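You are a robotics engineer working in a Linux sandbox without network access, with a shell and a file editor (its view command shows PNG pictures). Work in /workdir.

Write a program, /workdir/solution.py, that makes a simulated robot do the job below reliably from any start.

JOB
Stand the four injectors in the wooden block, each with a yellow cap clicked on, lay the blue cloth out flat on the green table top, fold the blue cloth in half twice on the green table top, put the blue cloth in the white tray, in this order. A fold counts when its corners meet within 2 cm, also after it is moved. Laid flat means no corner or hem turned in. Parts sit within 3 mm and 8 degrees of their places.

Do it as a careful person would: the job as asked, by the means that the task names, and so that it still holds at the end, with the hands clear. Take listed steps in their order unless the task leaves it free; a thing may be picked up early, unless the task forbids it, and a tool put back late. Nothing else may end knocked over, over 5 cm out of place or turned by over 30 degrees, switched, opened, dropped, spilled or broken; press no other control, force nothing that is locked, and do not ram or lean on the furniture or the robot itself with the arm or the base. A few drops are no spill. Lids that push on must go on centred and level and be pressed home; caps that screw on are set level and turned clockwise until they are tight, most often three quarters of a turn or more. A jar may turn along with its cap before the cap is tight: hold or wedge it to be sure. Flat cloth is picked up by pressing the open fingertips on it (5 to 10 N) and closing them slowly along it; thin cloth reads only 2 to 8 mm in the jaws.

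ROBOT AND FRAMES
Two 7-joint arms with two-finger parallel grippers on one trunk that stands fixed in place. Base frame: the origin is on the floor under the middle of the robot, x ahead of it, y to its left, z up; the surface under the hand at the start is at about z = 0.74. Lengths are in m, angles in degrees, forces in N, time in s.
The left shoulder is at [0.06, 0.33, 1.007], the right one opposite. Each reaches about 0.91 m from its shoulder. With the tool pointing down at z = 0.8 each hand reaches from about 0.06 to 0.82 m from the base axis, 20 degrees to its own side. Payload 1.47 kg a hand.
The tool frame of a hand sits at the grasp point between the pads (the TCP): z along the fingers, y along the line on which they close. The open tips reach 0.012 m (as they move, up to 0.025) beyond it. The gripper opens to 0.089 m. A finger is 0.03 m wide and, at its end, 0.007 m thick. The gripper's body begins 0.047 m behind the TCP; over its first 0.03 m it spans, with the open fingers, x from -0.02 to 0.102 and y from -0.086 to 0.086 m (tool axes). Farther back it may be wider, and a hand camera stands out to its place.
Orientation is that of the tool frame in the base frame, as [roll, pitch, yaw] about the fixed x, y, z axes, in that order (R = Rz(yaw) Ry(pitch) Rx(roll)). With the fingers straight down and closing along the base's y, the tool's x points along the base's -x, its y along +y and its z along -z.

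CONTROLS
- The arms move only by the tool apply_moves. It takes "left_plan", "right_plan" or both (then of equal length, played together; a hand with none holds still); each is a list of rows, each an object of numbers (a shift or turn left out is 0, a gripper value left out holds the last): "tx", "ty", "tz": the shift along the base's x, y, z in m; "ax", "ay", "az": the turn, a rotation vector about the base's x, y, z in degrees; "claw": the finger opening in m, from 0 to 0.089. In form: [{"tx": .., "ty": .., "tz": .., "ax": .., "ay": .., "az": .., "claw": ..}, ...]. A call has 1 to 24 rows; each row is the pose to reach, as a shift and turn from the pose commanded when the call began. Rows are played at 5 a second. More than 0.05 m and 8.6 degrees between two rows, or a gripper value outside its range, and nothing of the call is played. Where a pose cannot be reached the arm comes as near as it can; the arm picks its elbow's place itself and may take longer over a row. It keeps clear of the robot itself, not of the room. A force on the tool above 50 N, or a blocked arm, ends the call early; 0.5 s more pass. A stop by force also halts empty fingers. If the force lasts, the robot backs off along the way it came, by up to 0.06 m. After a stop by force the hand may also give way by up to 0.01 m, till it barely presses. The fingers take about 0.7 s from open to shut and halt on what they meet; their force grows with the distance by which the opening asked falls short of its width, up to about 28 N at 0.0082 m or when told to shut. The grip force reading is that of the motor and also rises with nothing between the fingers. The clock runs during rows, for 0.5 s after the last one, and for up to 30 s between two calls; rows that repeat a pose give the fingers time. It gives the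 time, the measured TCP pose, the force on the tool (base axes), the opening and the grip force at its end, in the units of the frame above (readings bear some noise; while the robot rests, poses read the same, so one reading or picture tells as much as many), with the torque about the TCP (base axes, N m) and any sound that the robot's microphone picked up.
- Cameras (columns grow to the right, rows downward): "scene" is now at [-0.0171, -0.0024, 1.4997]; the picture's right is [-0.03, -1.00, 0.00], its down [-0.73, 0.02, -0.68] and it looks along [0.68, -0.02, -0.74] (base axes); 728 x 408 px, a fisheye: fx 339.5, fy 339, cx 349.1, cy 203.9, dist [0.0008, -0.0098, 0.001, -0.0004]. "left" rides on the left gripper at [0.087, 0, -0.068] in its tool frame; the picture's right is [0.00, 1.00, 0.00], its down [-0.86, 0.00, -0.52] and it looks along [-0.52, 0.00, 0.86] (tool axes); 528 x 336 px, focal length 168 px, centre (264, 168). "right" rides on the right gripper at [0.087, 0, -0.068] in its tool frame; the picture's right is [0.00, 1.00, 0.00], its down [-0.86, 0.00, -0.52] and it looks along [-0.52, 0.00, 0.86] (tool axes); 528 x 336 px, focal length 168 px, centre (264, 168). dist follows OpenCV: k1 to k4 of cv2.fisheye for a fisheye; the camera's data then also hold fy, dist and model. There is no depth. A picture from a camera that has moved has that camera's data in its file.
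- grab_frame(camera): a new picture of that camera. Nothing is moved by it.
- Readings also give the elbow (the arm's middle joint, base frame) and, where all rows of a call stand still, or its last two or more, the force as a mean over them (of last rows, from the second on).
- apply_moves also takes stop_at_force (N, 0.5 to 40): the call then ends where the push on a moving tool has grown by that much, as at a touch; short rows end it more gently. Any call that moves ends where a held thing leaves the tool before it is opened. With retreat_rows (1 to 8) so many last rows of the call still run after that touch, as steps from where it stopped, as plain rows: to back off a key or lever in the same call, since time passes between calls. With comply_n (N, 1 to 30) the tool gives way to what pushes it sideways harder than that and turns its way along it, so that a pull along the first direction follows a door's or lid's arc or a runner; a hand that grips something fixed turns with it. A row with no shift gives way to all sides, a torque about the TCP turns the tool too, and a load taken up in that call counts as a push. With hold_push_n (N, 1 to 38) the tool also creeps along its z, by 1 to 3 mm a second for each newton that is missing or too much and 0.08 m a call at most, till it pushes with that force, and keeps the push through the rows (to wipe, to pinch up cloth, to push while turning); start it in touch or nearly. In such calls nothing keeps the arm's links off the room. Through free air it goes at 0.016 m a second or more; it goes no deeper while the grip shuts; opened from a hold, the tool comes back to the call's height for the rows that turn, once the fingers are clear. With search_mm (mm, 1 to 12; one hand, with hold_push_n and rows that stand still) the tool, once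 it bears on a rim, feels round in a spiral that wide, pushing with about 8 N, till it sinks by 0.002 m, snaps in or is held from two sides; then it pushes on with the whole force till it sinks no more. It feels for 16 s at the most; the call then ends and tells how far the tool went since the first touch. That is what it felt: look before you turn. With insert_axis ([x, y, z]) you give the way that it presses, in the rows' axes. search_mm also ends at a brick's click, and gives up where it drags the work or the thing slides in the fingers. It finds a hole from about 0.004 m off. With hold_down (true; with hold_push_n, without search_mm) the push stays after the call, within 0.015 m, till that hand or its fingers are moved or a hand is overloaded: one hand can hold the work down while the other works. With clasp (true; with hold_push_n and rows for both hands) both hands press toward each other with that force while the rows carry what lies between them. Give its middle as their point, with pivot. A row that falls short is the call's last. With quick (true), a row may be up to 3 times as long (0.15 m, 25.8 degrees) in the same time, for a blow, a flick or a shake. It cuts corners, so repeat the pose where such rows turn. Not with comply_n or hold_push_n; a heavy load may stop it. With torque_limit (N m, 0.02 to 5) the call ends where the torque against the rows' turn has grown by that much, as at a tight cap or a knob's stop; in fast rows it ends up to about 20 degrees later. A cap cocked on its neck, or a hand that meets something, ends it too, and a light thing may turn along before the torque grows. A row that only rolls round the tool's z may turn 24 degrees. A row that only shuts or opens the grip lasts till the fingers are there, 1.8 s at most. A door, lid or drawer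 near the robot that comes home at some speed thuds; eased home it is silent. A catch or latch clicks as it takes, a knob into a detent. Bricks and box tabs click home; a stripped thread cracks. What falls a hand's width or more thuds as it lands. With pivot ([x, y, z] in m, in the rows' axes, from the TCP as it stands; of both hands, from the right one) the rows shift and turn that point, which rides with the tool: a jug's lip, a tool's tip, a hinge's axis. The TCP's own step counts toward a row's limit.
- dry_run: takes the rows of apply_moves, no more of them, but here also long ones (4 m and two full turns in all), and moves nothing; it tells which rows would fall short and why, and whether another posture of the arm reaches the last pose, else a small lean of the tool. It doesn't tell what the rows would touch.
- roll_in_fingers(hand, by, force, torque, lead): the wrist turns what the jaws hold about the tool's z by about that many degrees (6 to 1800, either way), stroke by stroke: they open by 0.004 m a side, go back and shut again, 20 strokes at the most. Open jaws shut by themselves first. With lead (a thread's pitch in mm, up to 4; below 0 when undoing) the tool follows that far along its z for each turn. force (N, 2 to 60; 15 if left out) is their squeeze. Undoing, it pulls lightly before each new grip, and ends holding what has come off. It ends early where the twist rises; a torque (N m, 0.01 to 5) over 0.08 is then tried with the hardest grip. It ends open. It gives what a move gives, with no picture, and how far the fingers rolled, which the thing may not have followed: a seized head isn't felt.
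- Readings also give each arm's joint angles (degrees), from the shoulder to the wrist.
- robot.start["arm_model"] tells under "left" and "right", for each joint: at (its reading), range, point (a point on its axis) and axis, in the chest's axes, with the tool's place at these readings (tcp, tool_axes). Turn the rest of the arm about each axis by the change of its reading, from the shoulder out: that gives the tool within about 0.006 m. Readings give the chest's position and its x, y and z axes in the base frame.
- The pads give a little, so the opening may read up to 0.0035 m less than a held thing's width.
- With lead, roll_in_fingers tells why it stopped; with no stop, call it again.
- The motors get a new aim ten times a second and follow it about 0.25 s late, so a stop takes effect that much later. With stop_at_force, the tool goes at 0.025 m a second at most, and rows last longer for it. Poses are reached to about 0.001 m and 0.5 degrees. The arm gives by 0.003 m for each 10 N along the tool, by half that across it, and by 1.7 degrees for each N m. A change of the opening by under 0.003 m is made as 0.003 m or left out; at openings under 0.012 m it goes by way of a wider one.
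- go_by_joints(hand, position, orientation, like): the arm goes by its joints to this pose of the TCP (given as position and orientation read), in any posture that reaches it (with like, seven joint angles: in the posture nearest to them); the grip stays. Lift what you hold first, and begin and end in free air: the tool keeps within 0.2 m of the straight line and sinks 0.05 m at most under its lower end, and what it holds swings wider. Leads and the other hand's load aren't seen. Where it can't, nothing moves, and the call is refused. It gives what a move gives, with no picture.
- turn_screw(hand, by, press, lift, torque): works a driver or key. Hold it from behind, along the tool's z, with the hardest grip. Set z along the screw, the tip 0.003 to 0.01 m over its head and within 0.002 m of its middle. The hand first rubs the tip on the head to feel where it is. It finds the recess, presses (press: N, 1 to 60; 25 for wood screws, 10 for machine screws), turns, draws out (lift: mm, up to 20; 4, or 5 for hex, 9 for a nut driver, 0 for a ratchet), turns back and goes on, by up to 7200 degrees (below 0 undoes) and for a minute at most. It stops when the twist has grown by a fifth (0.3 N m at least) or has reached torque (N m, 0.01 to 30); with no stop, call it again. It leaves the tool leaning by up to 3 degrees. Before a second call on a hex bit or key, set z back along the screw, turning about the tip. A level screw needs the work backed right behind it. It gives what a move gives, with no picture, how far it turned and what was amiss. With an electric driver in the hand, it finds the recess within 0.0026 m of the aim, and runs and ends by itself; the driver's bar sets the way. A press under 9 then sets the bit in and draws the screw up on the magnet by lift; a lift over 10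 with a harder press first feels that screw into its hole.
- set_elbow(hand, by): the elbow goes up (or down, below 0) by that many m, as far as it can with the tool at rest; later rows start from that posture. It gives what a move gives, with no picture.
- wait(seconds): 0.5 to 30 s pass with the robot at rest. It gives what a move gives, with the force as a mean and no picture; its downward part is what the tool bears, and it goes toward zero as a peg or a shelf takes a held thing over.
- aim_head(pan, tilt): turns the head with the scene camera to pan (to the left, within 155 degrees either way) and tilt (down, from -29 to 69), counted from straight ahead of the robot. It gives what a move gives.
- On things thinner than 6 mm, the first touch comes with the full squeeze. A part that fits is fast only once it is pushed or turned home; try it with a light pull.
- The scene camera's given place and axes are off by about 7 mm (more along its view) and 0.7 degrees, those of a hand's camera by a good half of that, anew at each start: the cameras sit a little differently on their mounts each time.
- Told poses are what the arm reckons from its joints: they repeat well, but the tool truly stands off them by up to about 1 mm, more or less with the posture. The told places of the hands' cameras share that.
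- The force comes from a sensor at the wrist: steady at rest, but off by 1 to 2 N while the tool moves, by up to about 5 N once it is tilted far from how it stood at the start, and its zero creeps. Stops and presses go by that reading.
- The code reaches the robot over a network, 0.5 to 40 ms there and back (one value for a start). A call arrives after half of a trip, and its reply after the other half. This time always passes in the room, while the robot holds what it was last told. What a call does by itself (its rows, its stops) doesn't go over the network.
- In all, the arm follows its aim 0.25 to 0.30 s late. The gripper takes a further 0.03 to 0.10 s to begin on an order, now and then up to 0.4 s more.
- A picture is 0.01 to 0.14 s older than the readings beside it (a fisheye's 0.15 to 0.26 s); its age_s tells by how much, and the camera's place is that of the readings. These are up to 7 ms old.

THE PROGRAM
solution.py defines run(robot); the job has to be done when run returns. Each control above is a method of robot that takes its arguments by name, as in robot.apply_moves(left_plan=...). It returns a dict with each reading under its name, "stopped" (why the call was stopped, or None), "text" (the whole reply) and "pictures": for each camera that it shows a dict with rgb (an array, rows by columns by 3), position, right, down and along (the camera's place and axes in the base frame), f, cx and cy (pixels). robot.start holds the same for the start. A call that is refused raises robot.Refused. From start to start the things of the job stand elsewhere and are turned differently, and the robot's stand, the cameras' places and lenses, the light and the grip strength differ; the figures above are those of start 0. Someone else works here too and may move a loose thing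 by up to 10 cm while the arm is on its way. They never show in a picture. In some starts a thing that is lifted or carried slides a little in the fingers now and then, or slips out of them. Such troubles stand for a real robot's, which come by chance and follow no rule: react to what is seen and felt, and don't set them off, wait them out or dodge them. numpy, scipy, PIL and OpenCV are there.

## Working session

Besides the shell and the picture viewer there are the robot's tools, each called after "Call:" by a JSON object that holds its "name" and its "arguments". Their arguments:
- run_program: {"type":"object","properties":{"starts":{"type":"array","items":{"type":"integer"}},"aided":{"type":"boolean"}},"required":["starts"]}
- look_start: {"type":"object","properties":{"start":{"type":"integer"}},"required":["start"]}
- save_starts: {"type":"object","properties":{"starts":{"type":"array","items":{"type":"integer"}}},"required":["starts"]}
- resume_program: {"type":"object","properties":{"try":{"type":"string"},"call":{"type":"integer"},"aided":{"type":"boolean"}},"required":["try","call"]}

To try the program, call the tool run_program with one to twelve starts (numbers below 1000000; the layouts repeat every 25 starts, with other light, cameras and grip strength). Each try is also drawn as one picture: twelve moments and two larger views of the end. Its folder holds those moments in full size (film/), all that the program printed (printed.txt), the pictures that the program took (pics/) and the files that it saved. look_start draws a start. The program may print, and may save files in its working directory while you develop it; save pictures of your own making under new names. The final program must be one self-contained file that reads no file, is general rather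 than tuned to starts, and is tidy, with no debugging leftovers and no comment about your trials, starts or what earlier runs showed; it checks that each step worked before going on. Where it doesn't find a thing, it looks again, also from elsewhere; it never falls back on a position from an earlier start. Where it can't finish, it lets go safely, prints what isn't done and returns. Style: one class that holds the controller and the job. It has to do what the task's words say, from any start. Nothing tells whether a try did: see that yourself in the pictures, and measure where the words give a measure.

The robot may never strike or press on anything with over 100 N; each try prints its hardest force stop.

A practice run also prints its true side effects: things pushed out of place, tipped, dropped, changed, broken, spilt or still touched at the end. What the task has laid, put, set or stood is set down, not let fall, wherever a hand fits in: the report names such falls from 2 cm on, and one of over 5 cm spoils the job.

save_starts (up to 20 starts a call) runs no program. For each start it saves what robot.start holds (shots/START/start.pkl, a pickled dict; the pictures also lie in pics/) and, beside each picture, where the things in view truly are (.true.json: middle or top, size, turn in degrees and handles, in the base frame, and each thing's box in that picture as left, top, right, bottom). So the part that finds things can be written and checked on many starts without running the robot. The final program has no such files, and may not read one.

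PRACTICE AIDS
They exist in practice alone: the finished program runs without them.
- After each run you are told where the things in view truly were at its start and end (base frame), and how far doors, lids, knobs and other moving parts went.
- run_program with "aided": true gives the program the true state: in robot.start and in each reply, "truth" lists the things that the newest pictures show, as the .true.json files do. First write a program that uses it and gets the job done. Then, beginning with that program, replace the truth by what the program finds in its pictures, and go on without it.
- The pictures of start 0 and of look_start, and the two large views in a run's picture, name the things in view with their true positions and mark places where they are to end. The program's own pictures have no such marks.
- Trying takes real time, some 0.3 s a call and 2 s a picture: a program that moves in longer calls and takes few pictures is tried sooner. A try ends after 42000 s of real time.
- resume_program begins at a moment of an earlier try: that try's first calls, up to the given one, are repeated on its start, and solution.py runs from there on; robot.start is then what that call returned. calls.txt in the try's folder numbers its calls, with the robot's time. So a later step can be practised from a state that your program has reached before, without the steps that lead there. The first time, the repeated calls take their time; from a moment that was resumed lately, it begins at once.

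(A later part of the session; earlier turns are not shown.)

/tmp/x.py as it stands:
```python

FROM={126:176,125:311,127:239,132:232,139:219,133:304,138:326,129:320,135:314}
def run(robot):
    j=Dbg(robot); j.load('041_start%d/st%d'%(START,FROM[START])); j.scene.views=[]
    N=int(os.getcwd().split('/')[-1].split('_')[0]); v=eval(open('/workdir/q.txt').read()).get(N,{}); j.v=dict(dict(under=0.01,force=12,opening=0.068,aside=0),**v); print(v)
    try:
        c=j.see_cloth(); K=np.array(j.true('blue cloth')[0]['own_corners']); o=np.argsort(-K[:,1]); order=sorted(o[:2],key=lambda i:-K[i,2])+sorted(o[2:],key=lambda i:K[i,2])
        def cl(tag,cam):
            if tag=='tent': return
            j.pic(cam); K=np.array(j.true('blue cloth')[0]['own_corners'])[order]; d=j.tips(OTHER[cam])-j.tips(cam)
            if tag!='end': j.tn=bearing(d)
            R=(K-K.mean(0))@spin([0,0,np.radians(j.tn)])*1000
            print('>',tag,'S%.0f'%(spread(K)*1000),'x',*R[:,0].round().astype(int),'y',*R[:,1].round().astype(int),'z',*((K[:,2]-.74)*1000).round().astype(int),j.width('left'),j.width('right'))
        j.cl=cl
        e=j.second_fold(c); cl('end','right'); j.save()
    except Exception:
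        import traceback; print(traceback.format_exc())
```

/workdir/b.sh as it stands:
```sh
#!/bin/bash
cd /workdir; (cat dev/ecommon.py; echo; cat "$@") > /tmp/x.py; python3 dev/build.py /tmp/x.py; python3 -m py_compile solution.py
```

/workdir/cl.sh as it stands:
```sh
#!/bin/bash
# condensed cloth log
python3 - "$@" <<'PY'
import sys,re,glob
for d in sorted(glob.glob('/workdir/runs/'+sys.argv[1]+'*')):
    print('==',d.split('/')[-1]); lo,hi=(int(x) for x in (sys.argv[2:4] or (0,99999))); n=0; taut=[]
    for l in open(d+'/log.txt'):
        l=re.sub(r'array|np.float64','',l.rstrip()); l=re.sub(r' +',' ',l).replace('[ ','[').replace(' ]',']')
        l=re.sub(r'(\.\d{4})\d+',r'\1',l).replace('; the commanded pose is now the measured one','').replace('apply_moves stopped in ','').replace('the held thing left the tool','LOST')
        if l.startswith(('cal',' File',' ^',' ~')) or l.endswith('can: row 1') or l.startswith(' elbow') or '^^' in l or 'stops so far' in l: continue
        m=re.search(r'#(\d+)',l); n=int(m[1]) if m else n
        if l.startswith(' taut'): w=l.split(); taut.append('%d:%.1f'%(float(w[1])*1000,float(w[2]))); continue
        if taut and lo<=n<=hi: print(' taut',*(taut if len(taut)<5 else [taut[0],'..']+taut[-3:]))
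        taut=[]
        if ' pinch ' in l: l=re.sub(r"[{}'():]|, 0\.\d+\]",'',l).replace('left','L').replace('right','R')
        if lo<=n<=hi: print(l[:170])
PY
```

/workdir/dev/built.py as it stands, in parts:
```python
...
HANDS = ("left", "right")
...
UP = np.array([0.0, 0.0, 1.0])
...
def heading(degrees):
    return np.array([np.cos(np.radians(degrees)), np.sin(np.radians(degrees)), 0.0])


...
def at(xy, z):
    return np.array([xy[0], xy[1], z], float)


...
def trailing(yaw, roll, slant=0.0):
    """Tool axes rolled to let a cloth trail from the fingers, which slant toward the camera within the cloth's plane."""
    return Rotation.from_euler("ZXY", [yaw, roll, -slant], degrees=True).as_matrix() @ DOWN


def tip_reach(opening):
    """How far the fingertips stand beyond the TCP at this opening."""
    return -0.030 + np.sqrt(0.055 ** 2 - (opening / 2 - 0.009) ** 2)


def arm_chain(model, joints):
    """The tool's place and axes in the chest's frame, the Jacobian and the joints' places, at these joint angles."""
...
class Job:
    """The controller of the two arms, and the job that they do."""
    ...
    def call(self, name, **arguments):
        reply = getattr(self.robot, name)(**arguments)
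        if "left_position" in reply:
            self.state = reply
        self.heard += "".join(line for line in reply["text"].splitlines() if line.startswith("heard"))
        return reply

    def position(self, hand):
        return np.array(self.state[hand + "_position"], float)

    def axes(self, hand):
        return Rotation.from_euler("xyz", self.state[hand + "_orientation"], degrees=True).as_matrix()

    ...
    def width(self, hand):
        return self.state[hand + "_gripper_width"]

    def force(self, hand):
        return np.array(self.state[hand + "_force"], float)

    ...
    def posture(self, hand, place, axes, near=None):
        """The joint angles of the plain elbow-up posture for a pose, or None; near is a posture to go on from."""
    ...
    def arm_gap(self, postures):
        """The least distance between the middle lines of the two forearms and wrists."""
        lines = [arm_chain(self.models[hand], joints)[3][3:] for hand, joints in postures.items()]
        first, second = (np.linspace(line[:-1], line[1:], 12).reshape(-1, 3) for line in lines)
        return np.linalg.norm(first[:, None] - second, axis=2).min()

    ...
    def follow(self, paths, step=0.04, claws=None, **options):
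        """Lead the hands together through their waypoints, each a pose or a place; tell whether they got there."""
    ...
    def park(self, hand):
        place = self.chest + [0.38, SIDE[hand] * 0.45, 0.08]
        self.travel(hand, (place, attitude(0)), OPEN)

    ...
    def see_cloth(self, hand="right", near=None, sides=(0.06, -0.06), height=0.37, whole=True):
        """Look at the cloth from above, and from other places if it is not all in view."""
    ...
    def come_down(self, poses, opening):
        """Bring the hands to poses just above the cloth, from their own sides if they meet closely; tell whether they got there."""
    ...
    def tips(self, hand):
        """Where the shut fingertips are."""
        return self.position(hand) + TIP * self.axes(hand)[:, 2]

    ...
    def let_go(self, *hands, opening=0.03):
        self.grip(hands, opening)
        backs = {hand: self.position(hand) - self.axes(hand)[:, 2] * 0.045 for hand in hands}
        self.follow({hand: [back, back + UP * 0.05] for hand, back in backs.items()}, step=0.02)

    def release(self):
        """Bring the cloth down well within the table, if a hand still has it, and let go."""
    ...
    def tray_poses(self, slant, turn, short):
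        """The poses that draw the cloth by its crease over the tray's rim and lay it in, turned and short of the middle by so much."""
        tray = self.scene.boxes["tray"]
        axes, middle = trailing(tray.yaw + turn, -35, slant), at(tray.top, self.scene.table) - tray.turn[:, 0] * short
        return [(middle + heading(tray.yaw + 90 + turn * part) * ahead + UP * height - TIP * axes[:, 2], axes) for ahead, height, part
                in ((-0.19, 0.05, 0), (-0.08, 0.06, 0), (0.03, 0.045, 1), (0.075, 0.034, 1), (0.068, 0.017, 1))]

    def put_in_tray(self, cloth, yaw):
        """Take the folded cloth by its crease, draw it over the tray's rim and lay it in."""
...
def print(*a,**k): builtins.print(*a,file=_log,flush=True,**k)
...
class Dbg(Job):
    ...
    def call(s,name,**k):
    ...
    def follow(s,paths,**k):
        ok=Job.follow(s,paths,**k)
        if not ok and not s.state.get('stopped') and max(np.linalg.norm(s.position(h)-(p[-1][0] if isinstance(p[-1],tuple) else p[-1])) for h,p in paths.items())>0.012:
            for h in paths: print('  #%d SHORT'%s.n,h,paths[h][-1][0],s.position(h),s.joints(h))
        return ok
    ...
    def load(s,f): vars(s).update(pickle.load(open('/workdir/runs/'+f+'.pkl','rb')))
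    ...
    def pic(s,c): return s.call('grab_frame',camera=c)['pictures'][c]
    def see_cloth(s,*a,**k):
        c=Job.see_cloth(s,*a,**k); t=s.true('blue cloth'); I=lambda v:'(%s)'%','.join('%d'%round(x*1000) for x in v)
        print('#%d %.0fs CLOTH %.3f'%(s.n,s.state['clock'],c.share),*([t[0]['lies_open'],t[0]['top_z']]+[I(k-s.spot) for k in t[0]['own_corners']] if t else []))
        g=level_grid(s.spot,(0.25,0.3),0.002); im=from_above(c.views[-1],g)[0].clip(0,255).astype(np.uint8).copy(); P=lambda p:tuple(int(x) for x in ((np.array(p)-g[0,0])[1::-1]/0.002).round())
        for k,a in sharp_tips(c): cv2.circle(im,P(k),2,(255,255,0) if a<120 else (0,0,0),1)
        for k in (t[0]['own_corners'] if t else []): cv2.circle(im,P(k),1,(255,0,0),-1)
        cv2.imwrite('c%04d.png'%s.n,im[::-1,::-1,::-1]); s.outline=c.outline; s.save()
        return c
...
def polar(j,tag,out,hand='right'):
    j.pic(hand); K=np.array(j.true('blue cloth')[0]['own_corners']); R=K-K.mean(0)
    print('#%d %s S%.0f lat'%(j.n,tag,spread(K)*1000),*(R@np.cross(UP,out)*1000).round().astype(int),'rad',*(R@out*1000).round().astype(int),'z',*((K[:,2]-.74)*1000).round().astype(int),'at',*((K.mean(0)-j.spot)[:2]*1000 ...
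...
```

```bash
cd /workdir && cat dev/11_looking.py
```

```text
    # ------------------------------------------------------------------ looking

    def view(self, hand):
        """A new picture of a hand's camera, with its pose and its colours set right."""
        self.call("wait", seconds=0.5)
        view = make_view(self.call("grab_frame", camera=hand)["pictures"][hand], self.mounts[hand], self.gains[hand])
        if self.width(hand) < OPEN - 0.004:
            points, hidden = gripper_points(round(self.width(hand), 3)), np.zeros(view.free.shape, np.uint8)
            for side, low, high in product((1, -1), (-0.016,), (0.03,)):
                finger = points[(side * points[:, 1] >= 0) & (points[:, 2] > low) & (points[:, 2] < high)]
                cv2.fillConvexPoly(hidden, cv2.convexHull(project(view, placed(finger, [self.pose(hand)])[0]).astype(np.int32)), 1)
            hidden[250:] = 1
            view.free = view.free & (cv2.dilate(hidden, np.ones((9, 9), np.uint8)) == 0)
        return read_colours(view)

    def watch(self, hand, eye, targets, liked=None):
        """A view of some places from an eye point, or from as little above it as the hand's room allows."""
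        room, now = obstacles(self.scene), self.axes(hand) if liked is None else liked
        best, body = (np.inf, None), np.vstack([gripper_points(width) for width in (0.0, 0.045, OPEN)])
        for rise in np.arange(0, 0.2, 0.025):
            place, options = np.asarray(eye, float) + UP * rise, []
            for yaw, pitch in product(range(-170, 180, 20), (0, -15, -30, -45)):
                axes = attitude(yaw, pitch)
                camera = Record(place=place, axes=axes @ CAMERA_AXES, f=185.0, centre=np.array([264.0, 168.0]))
                missed = 1 - sample(gripper_mask(), project(camera, targets)).mean()
                turn = Rotation.from_matrix(axes @ now.T).magnitude()
                options.append((5 * missed + (0.15 if liked is None else 0.8) * turn + 12 * rise + 0.3 * attitude_costs(axes, self.azimuth(hand, place)), axes))
            for cost, axes in sorted(options, key=lambda option: option[0]):
                pose = (place - axes @ CAMERA_AT, axes)
                if cost < best[0] and clearance(room, placed(body, [pose]))[0] > 0.015:
                    effort = strain(self.posture(hand, *pose))
                    if effort < 1.1:
                        best = min(best, (cost + effort ** 2, pose), key=lambda option: option[0])
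        if best[1] is not None:
            self.travel(hand, best[1], OPEN)
        return self.view(hand)

    def calibrate(self, hand, middle):
        """Find how the hand's camera sits on its mount, from views of the bare table."""
        azimuth, pictures = self.azimuth(hand, middle), []
        for twist, pitch, eye in ((-80, -20, (0.07, 0.0, 0.22)), (-45, -28, (-0.05, -0.04, 0.21)), (-25, 0, (0.04, -0.06, 0.18)),
                                  (25, -28, (-0.04, 0.05, 0.25)), (40, 0, (0.08, 0.02, 0.19)), (80, -20, (-0.02, -0.05, 0.22))):
            axes = attitude(azimuth + twist, pitch)
            place = middle + eye - axes @ CAMERA_AT
            while strain(self.posture(hand, place, axes)) > 1.2 and apart(place, middle) < 0.3:
                place = place - heading(azimuth) * 0.02 * np.sign(apart(place, self.chest + self.models[hand].point[0]) - 0.45)
            self.travel(hand, (place, axes), OPEN)
            view = self.view(hand)
            pictures.append(dict(view.picture, rgb=view.rgb))
        self.mounts[hand], residual = mount_error(pictures, middle)
        if DEBUG: print('cal', hand, self.mounts[hand], residual)

    def park(self, hand):
        place = self.chest + [0.38, SIDE[hand] * 0.45, 0.08]
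        self.travel(hand, (place, attitude(0)), OPEN)

    def set_up(self):
        """Get to know the cameras and the things that stay where they are."""
        scene, views = self.scene, []
        for hand in HANDS:
            self.swing(hand, self.chest + [0.42, 0.05 + SIDE[hand] * 0.29, 0.1], attitude(0, -30))
            self.grip(hand, OPEN)
        for hand in HANDS:
            view = self.view(hand)
            shown = view.rgb[is_green(view.rgb) & view.free]
            if len(shown) < 2000:
                raise Trouble("the green table top is not in view")
            self.gains[hand] = TABLE_COLOUR / np.median(shown, axis=0)
            views.append(read_colours(make_view(view.picture, self.mounts[hand], self.gains[hand])))
        middle = at(self.chest + [0.55, 0, 0], scene.table)
        scene.edges = table_edges(views, middle)
        block = find_box(views, "block", middle + [0, 0.1, 0.062], (0.3, 0.5))
        bare = at(block.top + [0.03, -0.33, 0], scene.table)
        self.park("left")
        self.calibrate("right", bare)
        self.park("right")
        self.calibrate("left", bare)
        square = lattice((-0.12, 0, 0.2, 0.42), (-0.25, 0, 0.35), [-0.05])
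        views = [self.watch("left", block.top + [0.1, side, 0.36], block.top + square) for side in (-0.15, 0.1)]
        scene.boxes = {"block": find_box(views, "block", block.top, 0.15),
                       "rack": find_box(views, "rack", at(block.top, scene.table + 0.06), 0.18, range(-40, 41, 4)),
                       "tray": find_box(views, "tray", at(block.top + [0.25, 0, 0], scene.table + 0.022), (0.15, 0.3), range(-44, 46, 4)),
                       "basket": find_box(views, "basket", at(block.top + [0, 0.25, 0], scene.table + 0.045), 0.15, range(-24, 25, 4))}
        self.place_board()
        grid = level_grid(bare + [0, -0.25, 0.02], 0.28, 0.005)
        cloth = grid[ndimage.binary_opening(evidence(views, "blue", grid)[0] > 0.4, iterations=2)]
        if len(cloth):
            scene.heaps = [make_box((cloth.min(axis=0) + cloth.max(axis=0)) / 2 + UP * 0.03, 0.0, np.ptp(cloth, axis=0) + [0.02, 0.02, 0.05])]

    def place_board(self):
        scene, rack = self.scene, self.scene.boxes["rack"]
        board = make_box(rack.top - RACK_ON_BOARD * rack.turn[:, 0] - UP * SIZES["rack"][2], rack.yaw, SIZES["board"])
        scene.boxes["board"] = board
        scene.area = (board.top[:2] + [0.03, -0.17], np.array([0.22, 0.35]))

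    def follow_box(self, views, name, reach):
        """Bring a box up to date, on the level where it shows best."""
        old, table = self.scene.boxes[name], self.scene.table
        levels = (table + 0.062, table + 0.05) if name == "block" else (old.top[2],)
        finds = [find_box(views, name, at(old.top, level), reach, old.yaw + np.arange(-32, 33, 4)) for level in levels]
        found = max(finds, key=lambda box: box.match + box.clearness + 0.1 * (box.top[2] == old.top[2]))
        if found.match > 0.25:
            self.scene.boxes[name] = found

    def survey(self):
        """Find the block, the injectors and the caps anew, looking from more places while some are missing."""
        scene, views = self.scene, []
        eyes = [(0.02, -0.41), (0.02, -0.3), (0.02, -0.17), (0.045, -0.04), (0.045, 0.07), (-0.09, 0.05),
                (-0.08, -0.08), (0.14, 0.0), (-0.03, 0.14), (-0.08, -0.25), (0.12, -0.25)]
        if self.position("left")[1] > scene.boxes["board"].top[1] - 0.1:
            eyes[:6] = eyes[5::-1]
        for eye in eyes:
            board = scene.boxes["board"]
            targets = board.top + lattice(np.linspace(-0.14, 0.16, 5), eye[1] + np.linspace(-0.13, 0.08, 4), [0]) @ board.turn.T
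            views.append(self.watch("left", board.top + board.turn @ at(eye, 0.24), targets, attitude(-90, -15)))
            if len(views) in (6, 8, 11):
                self.read_scene(views)
                if len(scene.things) == 8:
                    break

    def read_scene(self, views):
        scene = self.scene
        self.follow_box(views, "rack", 0.11)
        self.follow_box(views, "block", 0.13)
        self.place_board()
        for view in views:
            prepare(view, scene)
        known, scene.views, scene.things = [thing.seat for thing in scene.things], views, []
        for name in ("block", "rack"):
            for index, hole in enumerate(holes_of(scene.boxes[name])):
                filled = clutter(views, hole) > (0.22 if (name, index) in known else 0.27)
                capped = name == "block" and evidence(views, "cap", hole + lattice((-0.004, 0.004), (-0.004, 0.004), [0.048]))[0].mean() > 0.55
                for kind, height, there in (("injector", 0.002, filled), ("cap", 0.043, filled and capped)):
                    if there:
                        scene.things.append(make_thing(kind, hole + UP * height, UP, (name, index)))
                        claim(views, scene.things[-1])
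        for kind in PROFILES:
            scene.things += find_loose(views, scene, kind, max(4 - len(self.things(kind)), 0))

    def things(self, kind, seat=None):
        """The things of a kind: all, those in the block or the rack, or the loose ones."""
        return [thing for thing in self.scene.things if thing.kind == kind and seat in (None, thing.seat[0])]

    def look_closer(self, thing, eyes):
        """Fit a thing anew to views from close by; tell whether it is still there."""
        scene = self.scene
        views = [self.watch("left", thing.place + eye, thing.place + lattice((-0.035, 0.035), (-0.035, 0.035), [0])) for eye in eyes]
        return self.refit(thing, views + sorted(scene.views, key=lambda view: apart(view.place, thing.place))[:2])

    def refit(self, thing, views):
        scene = self.scene
        for view in views:
            prepare(view, scene)
        for other in scene.things:
            if other is not thing:
                claim(views, other)
        if thing.kind == "cap":
            found = fit_cap(views, scene, [(thing.place, level) for level in supports(scene, thing.place)])
        else:
            found = fit_injector(views, scene, thing)
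        if DEBUG and (not found.sound or np.linalg.norm(found.place - thing.place) > 0.003 or found.axis @ thing.axis < 0.99): print('  refit', thing.kind, found.place - thing.place, found.axis, 'mis %.2f sure %.2f' % (found.misfit, found.sure), found.sound)
        if found.sound and np.linalg.norm(found.place - thing.place) < 0.03:
            vars(thing).update(vars(found), examined=True)
            return True
        self.doubted.append(thing.place)
        return sum(np.linalg.norm(place - thing.place) < 0.008 for place in self.doubted) > 1
```

```bash
cd /workdir && cat > dev/e28.py <<'EOF'
def run(robot):
    j=Dbg(robot); j.load('041_start126/st176'); j.scene.views=[]
    N=int(os.getcwd().split('/')[-1].split('_')[0]); v=eval(open('/workdir/q.txt').read()).get(N,{}); j.v=v=dict(dict(under=0.01,mode='pin',depth=0.022,w0=0.04,roll=-8,force=9,slant=16,along=0),**v); print(v)
    try:
        yaw=-12; out=heading(yaw-135)
        j.release(); c=j.see_cloth(); polar(j,'before',out); j.park('right')
        along, outward = heading(yaw), heading(yaw + 90)
        offsets = c.outline - c.middle
        edge = c.middle + outward * (offsets[np.abs(offsets @ along) < 0.02] @ outward).max()
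        if v['mode']=='skim':
            j.put_in_tray(c,yaw)
        else:
            w0=v['w0']; axes=trailing(yaw,v['roll'],v['slant']); spot=edge+outward*(w0/2-v['depth'])+along*v['along']
            place=at(spot,j.scene.table+0.012+0.012*abs(axes[2,0]))-axes[:,2]*tip_reach(w0)
            j.come_down({'left':(place,axes)},w0)
            j.call("apply_moves", left_plan=[{}]*3, hold_push_n=v['force'])
            polar(j,'pressed',out,'left'); print(j.tips('left'),j.force('left'))
            ws=[*np.arange(w0-0.005,0.0125,-0.005),0,0,0,0]
            rows=[dict(zip(('tx','ty','tz'),map(float,-outward*(w0-max(w,0.006))/2)),claw=float(w)) for w in ws]
            j.call("apply_moves", left_plan=rows, hold_push_n=v['force'])
            polar(j,'shut',out,'left'); print(j.tips('left'),j.force('left'),j.width('left'))
            p=j.position('left'); P=j.tray_poses(v['slant'],0,0)
            j.follow({'left':[p+UP*0.012]},step=0.01); polar(j,'up',out,'left')
            j.follow({'left':P[:1]},step=0.022); polar(j,'side',out,'left'); j.pic('scene')
            j.follow({'left':P[1:3]},step=0.022); polar(j,'over',out,'left'); j.pic('scene')
            j.follow({'left':P[3:]},step=0.022); polar(j,'in',out,'left'); print(j.width('left'))
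            j.let_go('left',opening=0.022)
        t=j.scene.boxes['tray']; c=j.see_cloth('left',t.top,(0,),0.25,False); o=(c.outline-t.top)@t.turn; print('tray',*(np.r_[o.min(0)[:2],o.max(0)[:2]]*1000).round().astype(int))
        polar(j,'end',heading(t.yaw-135),'left')
    except Exception:
        import traceback; print(traceback.format_exc())
EOF
echo "{50:dict(mode='skim')}" > q.txt; ./b.sh dev/e28.py; cat pv.sh
```

```text
#!/bin/bash
# pv.sh RUN scale idx... : hand pictures (index among the program's pictures), cropped
python3 - "$@" <<'PY'
exec(open('/workdir/dev/off.py').read())
d=glob.glob('/workdir/runs/'+sys.argv[1]+'*')[0]
fs=sorted(glob.glob(d+'/pics/*.png'),key=lambda f:int(f.split('/')[-1].split('_')[0])); fs=[f for f in fs if int(f.split('/')[-1].split('_')[0])>int(fs[0].split('/')[-1].split('_')[0])]
ims=[]
for k in sys.argv[3:]:
    f=fs[int(k)]; i=cv2.imread(f)[...,::-1]; i=i[60:300,104:424] if i.shape[0]==336 else i[130:370,230:550]
    ims.append(np.clip(i*(130/np.percentile(i,70)),0,255))
sc=float(sys.argv[2]); tile(ims,min(len(ims),int(1500/320/sc)),sc)
PY
```

Call:
{"name": "resume_program", "arguments": {"try": "045_start126", "call": 196, "aided": true}}

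```text
start 126: the program ran to its end; ended at 478 s after 35 calls; force stops 1, the hardest at 50 N; side effects: none; picture: runs/049_start126/film.png
truly, at the start (base frame, m): tested injector middle [0.57, 0.344, 0.802], turned -90.0 degrees; tested injector middle [0.57, 0.298, 0.802], turned -90.0 degrees; tested injector middle [0.57, 0.252, 0.802], turned -90.0 degrees; tested injector middle [0.57, 0.206, 0.802], turned -90.0 degrees; yellow dust cap middle [0.528, 0.278, 0.759], turned -95.0 degrees; yellow dust cap middle [0.524, 0.373, 0.759], turned 161.0 degrees; yellow dust cap middle [0.529, 0.33, 0.759], turned 143.0 degrees; yellow dust cap middle [0.407, 0.355, 0.759], turned 63.0 degrees; blue cloth middle [0.413, -0.366, 0.757], its own corners [[0.519, -0.292, 0.741], [0.479, -0.402, 0.741], [0.343, -0.378, 0.741], [0.331, -0.284, 0.741]], 29% lying open; green table top top [0.67, 0.09, 0.74], turned -90.0 degrees; cloth tray top [0.74, 0.275, 0.744], turned -90.0 degrees; carrying block middle [0.472, 0.275, 0.777], turned -90.0 degrees; injector board middle [0.48, 0.275, 0.77], turned -90.0 degrees; red peg middle [0.685, -0.255, 0.746], turned -4.0 degrees; yellow peg middle [0.685, -0.305, 0.746], turned 5.0 degrees
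truly, at the end (base frame, m): tested injector middle [0.57, 0.344, 0.802], turned -90.0 degrees; tested injector middle [0.57, 0.298, 0.802], turned -90.0 degrees; tested injector middle [0.57, 0.252, 0.802], turned -90.0 degrees; tested injector middle [0.57, 0.206, 0.802], turned -90.0 degrees; blue cloth middle [0.727, 0.287, 0.749], its own corners [[0.648, 0.213, 0.747], [0.654, 0.232, 0.754], [0.642, 0.221, 0.745], [0.645, 0.215, 0.745]], 26% lying open; green table top top [0.67, 0.09, 0.74], turned -90.0 degrees; cloth tray top [0.74, 0.275, 0.744], turned -90.0 degrees; white tray middle [0.74, 0.275, 0.751], turned -90.0 degrees; carrying block middle [0.472, 0.275, 0.777], turned -90.0 degrees; injector board middle [0.48, 0.275, 0.77], turned -90.0 degrees; folded orange t-shirt middle [0.794, 0.543, 0.769], turned -89.0 degrees; folded orange t-shirt middle [0.811, 0.547, 0.749], turned -92.0 degrees; orange t-shirt middle [0.463, 0.555, 0.783], its own corners (two of the hem, then the upper outer ends) [[0.344, 0.555, 0.749], [0.502, 0.571, 0.745], [0.364, 0.44, 0.756], [0.385, 0.636, 0.749]], the middle of its top edge [0.591, 0.484, 0.746], 14% lying open; laundry tray middle [0.47, 0.547, 0.762], turned -90.0 degrees
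```

Call:
{"name": "resume_program", "arguments": {"try": "045_start126", "call": 196, "aided": true}}

```text
start 126: the program ran to its end; ended at 475 s after 24 calls; force stops 0; side effects: none; picture: runs/050_start126/film.png
truly, at the start (base frame, m): tested injector middle [0.57, 0.344, 0.802], turned -90.0 degrees; tested injector middle [0.57, 0.298, 0.802], turned -90.0 degrees; tested injector middle [0.57, 0.252, 0.802], turned -90.0 degrees; tested injector middle [0.57, 0.206, 0.802], turned -90.0 degrees; yellow dust cap middle [0.528, 0.278, 0.759], turned -95.0 degrees; yellow dust cap middle [0.524, 0.373, 0.759], turned 161.0 degrees; yellow dust cap middle [0.529, 0.33, 0.759], turned 143.0 degrees; yellow dust cap middle [0.407, 0.355, 0.759], turned 63.0 degrees; blue cloth middle [0.413, -0.366, 0.757], its own corners [[0.519, -0.292, 0.741], [0.479, -0.402, 0.741], [0.343, -0.378, 0.741], [0.331, -0.284, 0.741]], 29% lying open; green table top top [0.67, 0.09, 0.74], turned -90.0 degrees; cloth tray top [0.74, 0.275, 0.744], turned -90.0 degrees; carrying block middle [0.472, 0.275, 0.777], turned -90.0 degrees; injector board middle [0.48, 0.275, 0.77], turned -90.0 degrees; red peg middle [0.685, -0.255, 0.746], turned -4.0 degrees; yellow peg middle [0.685, -0.305, 0.746], turned 5.0 degrees
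truly, at the end (base frame, m): tested injector middle [0.57, 0.344, 0.802], turned -90.0 degrees; tested injector middle [0.57, 0.298, 0.802], turned -90.0 degrees; tested injector middle [0.57, 0.252, 0.802], turned -90.0 degrees; tested injector middle [0.57, 0.206, 0.802], turned -90.0 degrees; blue cloth middle [0.733, 0.277, 0.748], its own corners [[0.655, 0.205, 0.747], [0.657, 0.209, 0.753], [0.651, 0.212, 0.745], [0.654, 0.207, 0.745]], 26% lying open; green table top top [0.67, 0.09, 0.74], turned -90.0 degrees; cloth tray top [0.74, 0.275, 0.744], turned -90.0 degrees; white tray middle [0.74, 0.275, 0.751], turned -90.0 degrees; carrying block middle [0.472, 0.275, 0.777], turned -90.0 degrees; injector board middle [0.48, 0.275, 0.77], turned -90.0 degrees; folded orange t-shirt middle [0.794, 0.543, 0.769], turned -89.0 degrees; folded orange t-shirt middle [0.811, 0.547, 0.749], turned -91.0 degrees; orange t-shirt middle [0.463, 0.555, 0.783], its own corners (two of the hem, then the upper outer ends) [[0.344, 0.555, 0.749], [0.502, 0.571, 0.745], [0.364, 0.44, 0.756], [0.385, 0.636, 0.749]], the middle of its top edge [0.591, 0.484, 0.746], 14% lying open; laundry tray middle [0.47, 0.547, 0.762], turned -90.0 degrees
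```

```bash
cd /workdir; for r in 049 050; do cut -c1-200 runs/$r*/log.txt; done; ls runs/049*/pics | grep png | tr '\n' ' '
```

```text
{'under': 0.01, 'mode': 'pin', 'depth': 0.022, 'w0': 0.04, 'roll': -8, 'force': 9, 'slant': 16, 'along': 0}
  #5 TEXT right hand out of reach, approached as far as the arm can: row 1
#10 445s CLOTH 0.274 0.27 0.759 (-103,-78,2) (-101,-77,8) (-106,-67,1) (-103,-75,1)
#11 before S13 lat 3 4 -8 1 rad 2 0 -2 0 z 2 8 1 1 at -103 -74
#16 pressed S13 lat 3 4 -8 1 rad 2 0 -2 0 z 2 8 1 1 at -103 -74
[0.4988 0.0073 0.747 ] [-1.2  3.1  6.8]
#18 shut S14 lat 5 -1 -6 2 rad 3 -8 1 3 z 4 9 1 1 at -101 -72
[ 0.4975 -0.0105  0.7464] [1.1 3.3 9.1] 0.006
#20 up S14 lat 5 -1 -6 2 rad 3 -8 1 3 z 4 9 1 1 at -101 -73
#22 side S24 lat 6 -3 -6 3 rad 6 -16 3 7 z 4 8 1 1 at 129 57
#25 over S22 lat 6 -6 -3 3 rad 3 -13 4 6 z 7 14 5 5 at 156 236
  #27 STOP apply_moves stopped in row 6 (left hand): the force on the tool passed its limit at 50 N (the readings are from after the stop); the commanded pose is now the measured one
#28 in S21 lat 6 -6 -3 3 rad 3 -12 4 5 z 6 14 5 5 at 157 271
0.0039
  #31 TEXT left hand out of reach, approached as far as the arm can: row 1
#34 478s CLOTH 0.272 0.26 0.768 (157,263,7) (163,282,14) (151,271,5) (154,265,5)
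tray -98 -69 71 96
#35 end S21 lat 6 -3 -4 2 rad 5 -13 3 5 z 7 14 5 5 at 157 270
{'under': 0.01, 'mode': 'skim', 'depth': 0.022, 'w0': 0.04, 'roll': -8, 'force': 9, 'slant': 16, 'along': 0}
  #5 TEXT right hand out of reach, approached as far as the arm can: row 1
#10 445s CLOTH 0.273 0.27 0.759 (-103,-78,2) (-101,-77,8) (-106,-67,1) (-103,-75,1)
#11 before S13 lat 3 4 -8 1 rad 2 0 -2 0 z 2 8 1 1 at -103 -74
  retake 0 0 0 0.7 0.0039 [3.8 1.5 1.7]
  #21 TEXT left hand out of reach, approached as far as the arm can: row 1
#23 475s CLOTH 0.278 0.26 0.766 (164,255,7) (166,259,13) (160,262,5) (163,257,5)
tray -88 -81 81 88
#24 end S10 lat 3 1 -5 1 rad 2 -2 0 1 z 7 13 5 5 at 164 258
236_right.png 243_right.png 247_right.png 248_right.png 253_left.png 255_left.png 257_left.png 259_left.png 260_scene.png 262_left.png 263_scene.png 265_left.png 271_left.png 272_left.png 
```

```bash
cd /workdir && ./pv.sh 049 1.15 3 4 5 6 7 8 9 10 && grep -n -A12 "50 N" runs/049*/printed.txt | head -20
```

```text
(no output)
```

View /workdir/pics/m.png

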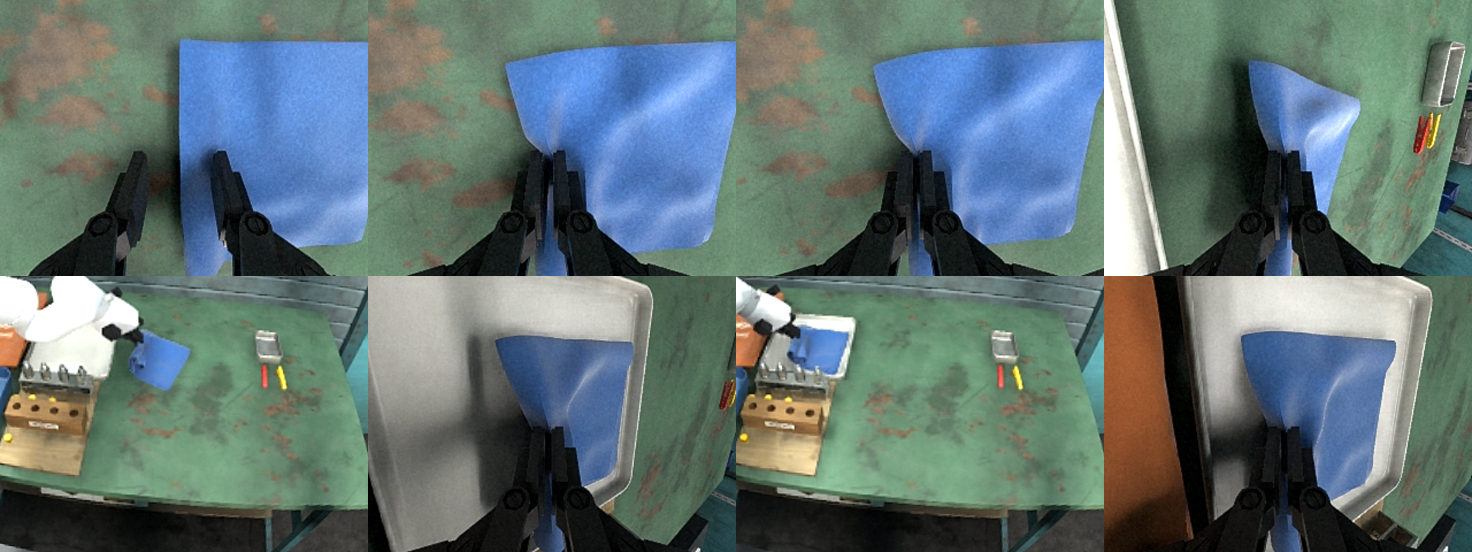

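```bash
cd /workdir && ./cl.sh 041_start128 205 245; ./cl.sh 041_start131 180 212; ./cl.sh 041_start125 311 345;  ./cl.sh 041_start129 320 380
```

```text
== 041_start128
 #209 drag ('l', ([-131., 128.]), ([-140., 140., 2.]), ([2., -2., 8.])) ('r', ([125., -142.]), ([143., -141., 2.]), ([-3., -0., 8.]))
#219 478s CLOTH 1.018 1.0 0.753 (160,159,4) (164,-155,13) (-147,-157,1) (-155,158,1)
 flat 0.0104 [13. 14. 5. 3.] (0.5, 1)
 #224 drag ('l', ([148., 146.]), ([144., 141., 2.]), ([0., 0., 7.])) ('r', ([-129., -143.]), ([-141., -142., 3.]), ([0., 0., 8.]))
#233 511s CLOTH 1.019 1.0 0.753 (159,158,5) (157,-158,13) (-155,-157,1) (-155,158,1)
 flat 0.0045 [4. 7. 4. 5.] (0.6, -91)
 fold1 [0.04 0. 0.] 0.82
 #239 pinch L [0.003, 0.138, -90, 0.0028, R [0.002, -0.14 , -90, 0.0024
== 041_start131
#186 402s CLOTH 1.008 0.97 0.752 (162,157,1) (155,-157,1) (-154,-154,1) (-148,156,1)
 flat 0.0102 [4. 6. 4. 9.] (1.0, 91)
 #192 drag ('l', ([-133., 141.]), ([-142., 141., 2.]), ([1., -0., 6.])) ('r', ([144., -142.]), ([143., -140., 1.]), ([-1., 1., 8.]))
#202 439s CLOTH 1.023 0.98 0.747 (160,156,1) (156,-160,1) (-154,-154,1) (-152,158,1)
 flat 0.0063 [4. 5. 5. 6.] (0.7, -90)
 fold1 [0.04 0. 0.] 0.82
 #208 pinch L [0.004, 0.137, -91, 0.0025, R [-0. , -0.138, -91, 0.0025
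== 041_start125
#311 734s CLOTH 0.528 0.51 0.755 (-101,-157,1) (-101,-152,10) (-100,158,2) (-99,159,1)
mis1 0.0050
 fold2 right 18 0 0 0.03 0.92
 #319 pinch R [0.03 , -0.002, -1, 0.006, L [-0.08 , 0. , 179, 0.0044
#321 770 tent (-101,-121,1) (-98,-114,8) (-113,99,1) (-105,114,2) w 0.0044 0.006
 #322 TEXT left hand out of reach, approached as far as the arm can: row 12 (row 12: the arm would meet the other arm; short by 0.01 m and 0.0 degrees)
 #322 SHORT left [0.3878 -0.1203 0.8979] [0.3836 -0.0852 0.9126] [46.4 12.2 7.2 111.7 -5.6 53.9 -123.5]
 #322 SHORT right [0.5069 -0.1203 0.8968] [0.5038 -0.0953 0.9106] [-121. -28.2 137.4 94.8 24. 82.8 10.1]
#323 773 hang2 (-88,-178,19) (-83,-190,36) (-94,-162,33) (-81,-162,20) w 0.0044 0.006
#337 804s CLOTH 0.265 0.26 0.764 (-81,-101,1) (-76,-93,13) (-93,-76,1) (-81,-90,1)
mis2 0.016 -93 -131 77 31
 retake 8 0 0 0.7799 0.002 [-0.1 0.3 0.]
== 041_start129
#320 751s CLOTH 0.532 0.52 0.751 (-128,-155,5) (-123,162,3) (-126,161,2) (-125,-158,1)
mis1 0.0081
 fold2 right 4 0 -0.05 0.03 1.33
 #327 pinch R [0.007, -0.003, -2, 0.0036, L [-0.101, -0. , 178, 0.0048
#329 780 tent (-143,-102,4) (-120,120,3) (-123,120,1) (-136,-112,1) w 0.0048 0.0036
 #330 TEXT left hand out of reach, approached as far as the arm can: row 10 (row 10: the arm would meet the other arm; short by 0.015 m and 0.0 degrees)
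 #330 SHORT left [0.4772 -0.1646 0.8968] [0.4783 -0.074 0.9121] [19.7 19.2 31.2 108.2 -32.5 47.7 -111.]
 #330 SHORT right [0.5954 -0.1646 0.8979] [0.5955 -0.0895 0.9133] [-127.5 -33.5 141.7 86.5 22.6 71.5 10.7]
#331 782 hang2 (-138,-112,37) (-114,-75,24) (-111,-78,20) (-127,-93,36) w 0.0048 0.0036
#345 814s CLOTH 0.272 0.26 0.762 (-140,-88,16) (-114,-52,1) (-123,-84,1) (-137,-88,12)
mis2 0.014 -94 -132 80 34
 retake 16 12 0 1.1293 0.002 [0.4 -1. 0.]
 #352 STOP row 13 (left hand): the force on the tool passed its limit at 50 N (the readings are from after the stop)
#357 845s CLOTH 0.271 0.26 0.768 (184,262,16) (190,272,5) (197,265,5) (186,260,14)
tray -87 -82 95 98
DONE 357 845.1 1509.1940
```

```bash
cd /workdir && ./cl.sh 041_start128 240 258; ./cl.sh 041_start131 209 228; cat cm.sh; ./cm.sh 041 1.2 128:230-260 131:200-230; cat dev/r6.py; cat dev/fake.py | head -60
```

```text
== 041_start128
#252 564s CLOTH 0.524 0.51 0.759 (-100,158,1) (-69,-156,1) (-102,-154,1) (-102,160,2)
mis1 0.0049
 fold2 right 11 -12 0.05 0.03 1.01
== 041_start131
#220 486s CLOTH 0.528 0.52 0.757 (-65,158,1) (-98,-153,1) (-102,-155,2) (-98,158,1)
mis1 0.0049
 fold2 right 18 -12 0.05 0.03 0.94
 #226 STOP row 4 (left hand): LOST
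 #227 pinch R [0.031, 0.001, -1, 0.0536, L [-0.077, -0.005, 179, 0.0551
#!/bin/bash
# montage of cloth pictures: cm.sh RUN scale starts...
python3 - "$@" <<'PY'
import sys,glob,cv2,numpy as np
run,sc=sys.argv[1],float(sys.argv[2]); rows=[]
for s in sys.argv[3:]:
    s,_,r=s.partition(':'); lo,hi=(int(x) for x in (r.split('-') if r else (0,9999)))
    ims=[]
    for f in sorted(glob.glob('/workdir/runs/%s_start%s/c0*.png'%(run,s))):
        n=int(f[-8:-4])
        if lo<=n<=hi:
            i=cv2.resize(cv2.imread(f)[10:235,15:-15],None,fx=sc,fy=sc,interpolation=cv2.INTER_AREA); cv2.putText(i,'%s:%d'%(s,n),(2,10),0,0.35,(0,255,255),1); ims.append(i)
    rows+=ims
cols=int(1500/rows[0].shape[1])
while len(rows)%cols: rows.append(rows[0]*0)
cv2.imwrite('/workdir/pics/m.png',np.vstack([np.hstack(rows[i:i+cols]) for i in range(0,len(rows),cols)]))
PY
exec(open('dev/off.py').read()); exec(open('dev/fake.py').read())
exec(open('dev/e21.py').read().split('def run')[0])
import builtins
def print(*a,**k):
    if not str(a[0]).strip().startswith('#'): builtins.print(*a,end=';')
h=.155
for bx,by,tx,ty,yaw in [pickle.load(open('data/layouts.pkl','rb'))[k] for k in (0,1,4,6,7,8,13,14)]+[(.58,.425,.88,.34,-20),(.58,.225,.86,.14,-20),(.38,.225,.66,.14,-20)]:
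    builtins.print('\n@',bx,by,end=' '); j,f=fakejob(bx,by); j.scene.boxes['tray']=make_box(np.array([tx,ty,.762]),yaw,SIZES['tray']); j.v=variant(1); j.cl=lambda *a:0; j.taken=np.array([[5,5,0.]]); j.spot=np.array([bx+.015,by-.335,.74]); t0=time.time()
    j.park('left'); j.queue=[[(-h,-h),(h,-h),(h,h),(-h,h)]]; c=j.see_cloth(); 
    f.tag='f1'; lg=j.let_go; E=[]; j.let_go=lambda *a,**k:(E.append((j.tips('left')+j.tips('right'))/2-j.spot),lg(*a,**k)); j.first_fold(c); j.release(); j.queue=[np.array([(-.137,-h),(.018,-h),(.018,h),(-.137,h)])+E[0][:2]]; c=j.see_cloth()
    f.tag='f2'; e=j.second_fold(c); j.release(); j.queue=[np.array([(-.078,-.14),(.078,-.14),(.078,.015),(-.078,.015)])+(e.middle-j.spot)[:2]]; c=j.see_cloth(); j.park('right'); f.tag='tray'; j.put_in_tray(c,e.turn); f.report(); print('%.0f'%(time.time()-t0))
# kinematic stand-in: exec after off.py
VERB=0
class Refused(Exception): pass
class Fake:
    Refused=Refused
    def __init__(s):
        s.start=R.start; s.j=Job(R); s.q={h:s.j.joints(h) for h in HANDS}; s.p={h:s.j.pose(h) for h in HANDS}; s.w={h:OPEN for h in HANDS}; s.t=0; s.n=0; s.scene=None; s.tag=''; s.rep={}
        for h in HANDS: s.q[h]=s.j.posture(h,*s.p[h])
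    def note(s,k,v,big=True):
        d=s.rep.setdefault(s.tag,{}); d[k]=(max if big else min)(d.get(k,v),v)
    def reply(s,stopped=None,**k):
        s.n+=1; o=dict(text='',stopped=stopped,clock=s.t,**k)
        for h in HANDS:
            o.update({h+'_position':s.p[h][0],h+'_orientation':Rotation.from_matrix(s.p[h][1]).as_euler('xyz',degrees=True),h+'_joint angles':s.q[h],h+'_gripper_width':max(s.w[h],0.0035),h+'_force':np.zeros(3)})
        return o
    def check(s):
        B={h:placed(gripper_points(round(s.w[h],3)),[s.p[h]])[0] for h in HANDS}
        if np.linalg.norm(s.p['left'][0]-s.p['right'][0])<0.45:
            from scipy.spatial import cKDTree
            g=cKDTree(B['left']).query(B['right'])[0].min(); s.note('gap',g,False)
            if g<0.012 and VERB: print('   gap',s.tag,g,[(s.p[h][0],A(s.p[h][1])) for h in HANDS])
        for h in HANDS:
            q=s.q[h]; s.note('J4'+h[0],q[3]); s.note('J6'+h[0],q[5],False); s.note('J7'+h[0],abs(q[6])); s.note('J5'+h[0],abs(q[4]))
            if s.scene is not None and s.scene.boxes:
                sc=Record(**vars(s.scene)); t=sc.boxes['tray']; sc.boxes={k:b for k,b in sc.boxes.items() if k!='tray'}; sc.boxes.update({i:make_box(t.top+heading(t.yaw+90*i)*0.116,t.yaw+90*i,(0.004,0.235,0.022)) for i in range(4)}); room=obstacles(sc); room.floor=0.7; s.note('clr',clearance(room,B[h][None])[0],False)
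    def apply_moves(s,left_plan=None,right_plan=None,**k):
        P={h:p for h,p in zip(HANDS,(left_plan,right_plan)) if p}; p0=dict(s.p); last={h:np.zeros(6) for h in P}
        for rows in zip(*P.values()):
            for h,r in zip(P,rows):
                v=np.array([r.get(x,0) for x in ('tx','ty','tz','ax','ay','az')],float)
                if np.linalg.norm((v-last[h])[:3])>0.05 or np.degrees((Rotation.from_rotvec(v[3:],degrees=True)*Rotation.from_rotvec(last[h][3:],degrees=True).inv()).magnitude())>8.6: raise Refused('step')
                last[h]=v; pose=(p0[h][0]+v[:3],spin(np.radians(v[3:]))@p0[h][1]); s.w[h]=r.get('claw',s.w[h])
                q=s.j.posture(h,*pose,s.q[h])
                if q is None: print('   UNREACH',s.tag,h,pose[0],A(pose[1])); return s.reply('reach')
                s.q[h],s.p[h]=q,pose
            s.t+=0.2; s.note('t',s.t); s.check()
        s.t+=0.5; return s.reply()
    def go_by_joints(s,hand,position,like,orientation):
        print('   swing',s.tag,hand,np.round(position,2)); s.q[hand]=np.array(like); s.p[hand]=(np.array(position),Rotation.from_euler('xyz',orientation,degrees=True).as_matrix()); s.t+=3; return s.reply()
    def wait(s,seconds): s.t+=seconds; return s.reply()
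    def set_elbow(s,**k): return s.reply()
    def grab_frame(s,camera):
        p,a=s.p[camera]; c=a@CAMERA_AXES
        return s.reply(pictures={camera:dict(rgb=np.zeros((336,528,3),np.uint8),position=p+a@CAMERA_AT,right=c[:,0],down=c[:,1],along=c[:,2],f=168,cx=264,cy=168)})
    def report(s):
        t=0
        for k,d in s.rep.items():
            bad=[ '%s=%.3g'%(n,v) for n,v in d.items() if (n[:2]=='J4' and v>160) or (n[:2]=='J6' and v<22) or (n[:2]=='J7' and v>170) or (n[:2]=='J5' and v>120) or (n=='gap' and v<0.035) or (n=='clr' and v<0.008)]
            print('  ',k,'%.0fs'%(d.get('t',t)-t),*bad); t=d.get('t',t)
def shape(j,poly):
    """a cloth record from a polygon given relative to the spot"""
    poly=np.array(poly,float)+j.spot[:2]; P=lambda p:p
    v=Record(place=at(poly.mean(0),2.74),axes=np.array([[0,-1,0],[-1,0,0],[0,0,-1.]]).T,f=1000.,centre=np.array([500.,500]),free=np.ones((1000,1000),np.float32))
    m=np.zeros((1000,1000),np.float32); cv2.fillPoly(m,[project(v,np.c_[poly,np.full(len(poly),0.743)]).round().astype(np.int32)],1); v.maps={'cloth':m}
    c=find_cloth([v],j.scene); c.views=[v]; return c
def fakejob(bx,by,tray=(0.28,-0.06)):
    j=synth(bx,by,[],tray=tray); f=Fake(); j.robot=f; j.state=f.reply(); f.scene=j.scene
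    j.scene.things=[make_thing('injector',h+UP*0.005,UP,('block',i)) for i,h in enumerate(holes_of(j.scene.boxes['block']))]
    j.spot=np.array([bx+0.012,by-0.36,0.74]); j.queue=[]
    def see(*a,**k):
```

View /workdir/pics/m.png

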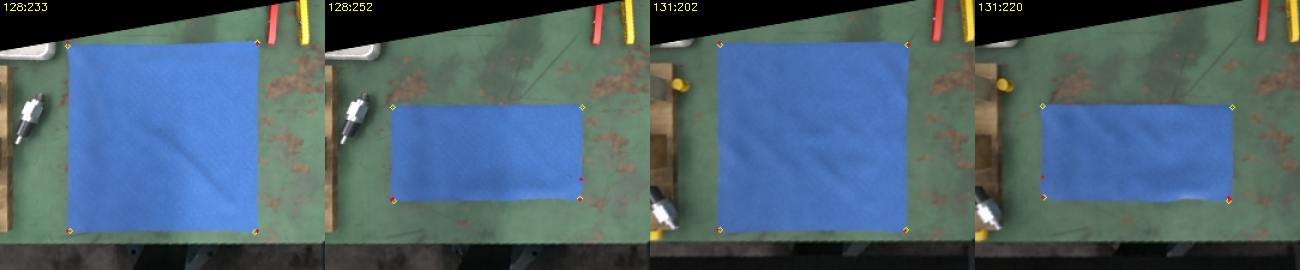

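```bash
cd /workdir && cat dev/ed.py; cat > /tmp/t.py <<'EOF'
exec(open('dev/off.py').read())
j=Job(R)
for l,r in (([46.4,12.2,7.2,111.7,-5.6,53.9,-123.5],[-121.,-28.2,137.4,94.8,24.,82.8,10.1]),([19.7,19.2,31.2,108.2,-32.5,47.7,-111.],[-127.5,-33.5,141.7,86.5,22.6,71.5,10.7])):
    P=dict(left=np.array(l),right=np.array(r)); print(j.arm_gap(P))
    Q={}
    for h in HANDS:
        p,a,_,pts=arm_chain(j.models[h],P[h]); Q[h]=j.posture(h,p+j.chest,a); print(h,Q[h].round(), (np.array(pts)[3:]+j.chest).round(3).tolist()); print('   plain',(np.array(arm_chain(j.models[h],Q[h])[3])[3:]+j.chest).round(3).tolist())
    print(j.arm_gap(Q))
print(pickle.load(open('data/layouts.pkl','rb')))
EOF
python3 /tmp/t.py; grep -h "fold2" runs/04[01]*/log.txt runs/039*/log.txt | sort | uniq -c | sort -k5,5n | head -40; grep -l "other arm" runs/03[5-9]*/log.txt runs/04*/log.txt
```

```text
def sub(f,a,b,n=1):
    f='/workdir/dev/'+f if not f.startswith('/') else f
    s=open(f).read(); assert a in s,(f,a); open(f,'w').write(s.replace(a,b) if n==0 else s.replace(a,b,n))
def cut(f,a,b,new):
    f='/workdir/dev/'+f
    s=open(f).read(); i=s.index(a); k=s.index(b,i+1) if b else len(s); open(f,'w').write(s[:i]+new+s[k:])
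0.13076183695518445
left [  53.   12.    0.  112.   -4.   54. -125.] [[0.133, 0.244, 1.282], [0.326, -0.021, 1.156], [0.326, -0.021, 1.156], [0.374, -0.085, 1.062]]
   plain [[0.128, 0.24, 1.282], [0.324, -0.022, 1.156], [0.324, -0.022, 1.156], [0.374, -0.085, 1.062]]
right [24. 22.  0. 96.  7. 79. 22.] [[0.179, -0.2, 1.247], [0.509, -0.108, 1.169], [0.509, -0.108, 1.169], [0.55, -0.095, 1.053]]
   plain [[0.204, -0.264, 1.259], [0.513, -0.124, 1.167], [0.513, -0.124, 1.167], [0.55, -0.095, 1.053]]
0.15653119248662434
0.12971165377074526
left [  48.   17.    0.  109.  -20.   44. -119.] [[0.181, 0.258, 1.269], [0.376, -0.004, 1.139], [0.376, -0.004, 1.139], [0.432, -0.075, 1.055]]
   plain [[0.15, 0.231, 1.273], [0.367, -0.009, 1.136], [0.367, -0.009, 1.136], [0.432, -0.075, 1.055]]
right [24. 28.  0. 87.  2. 68. 23.] [[0.205, -0.194, 1.228], [0.538, -0.103, 1.164], [0.538, -0.103, 1.164], [0.606, -0.089, 1.062]]
   plain [[0.229, -0.256, 1.241], [0.543, -0.119, 1.164], [0.543, -0.119, 1.164], [0.606, -0.089, 1.062]]
0.15071331310583747
{2: (0.43, 0.326, 0.727, 0.296, -13.317), 3: (0.43, 0.274, 0.693, 0.214, -1.958), 4: (0.58, 0.373, 0.839, 0.374, 0.015), 10: (0.43, 0.326, 0.72, 0.298, -5.677), 12: (0.43, 0.324, 0.723, 0.308, 4.499), 14: (0.48, 0.275, 0.771, 0.209, -13.201), 1: (0.48, 0.275, 0.739, 0.275, -0.005), 5: (0.481, 0.274, 0.753, 0.264, -5.365), 6: (0.38, 0.275, 0.658, 0.263, 1.422), 13: (0.58, 0.225, 0.87, 0.192, 3.346), 8: (0.58, 0.325, 0.839, 0.326, 0.026), 0: (0.429, 0.426, 0.718, 0.362, -6.939), 7: (0.481, 0.325, 0.778, 0.265, -13.742)}
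      1   fold2 right 18 -24 -0.05 0.03 1.16
      1   fold2 right 18 -24 0.05 0.03 1.08
      1   fold2 right 4 -24 0.05 0.03 1.20
      1   fold2 right 11 -12 -0.05 -0.02 1.16
      1   fold2 right 11 -12 0.05 0.03 0.95
      1   fold2 right 11 -12 0.05 0.03 1.01
      2   fold2 right 18 -12 0 0.03 0.99
      6   fold2 right 18 -12 0.05 0.03 0.94
      1   fold2 right 18 0 0 0.03 0.92
      1   fold2 right 4 0 -0.05 0.03 1.33
runs/037_start83/log.txt
runs/037_start86/log.txt
runs/038_start111/log.txt
runs/038_start83/log.txt
runs/041_start125/log.txt
runs/041_start129/log.txt
runs/041_start131/log.txt
```

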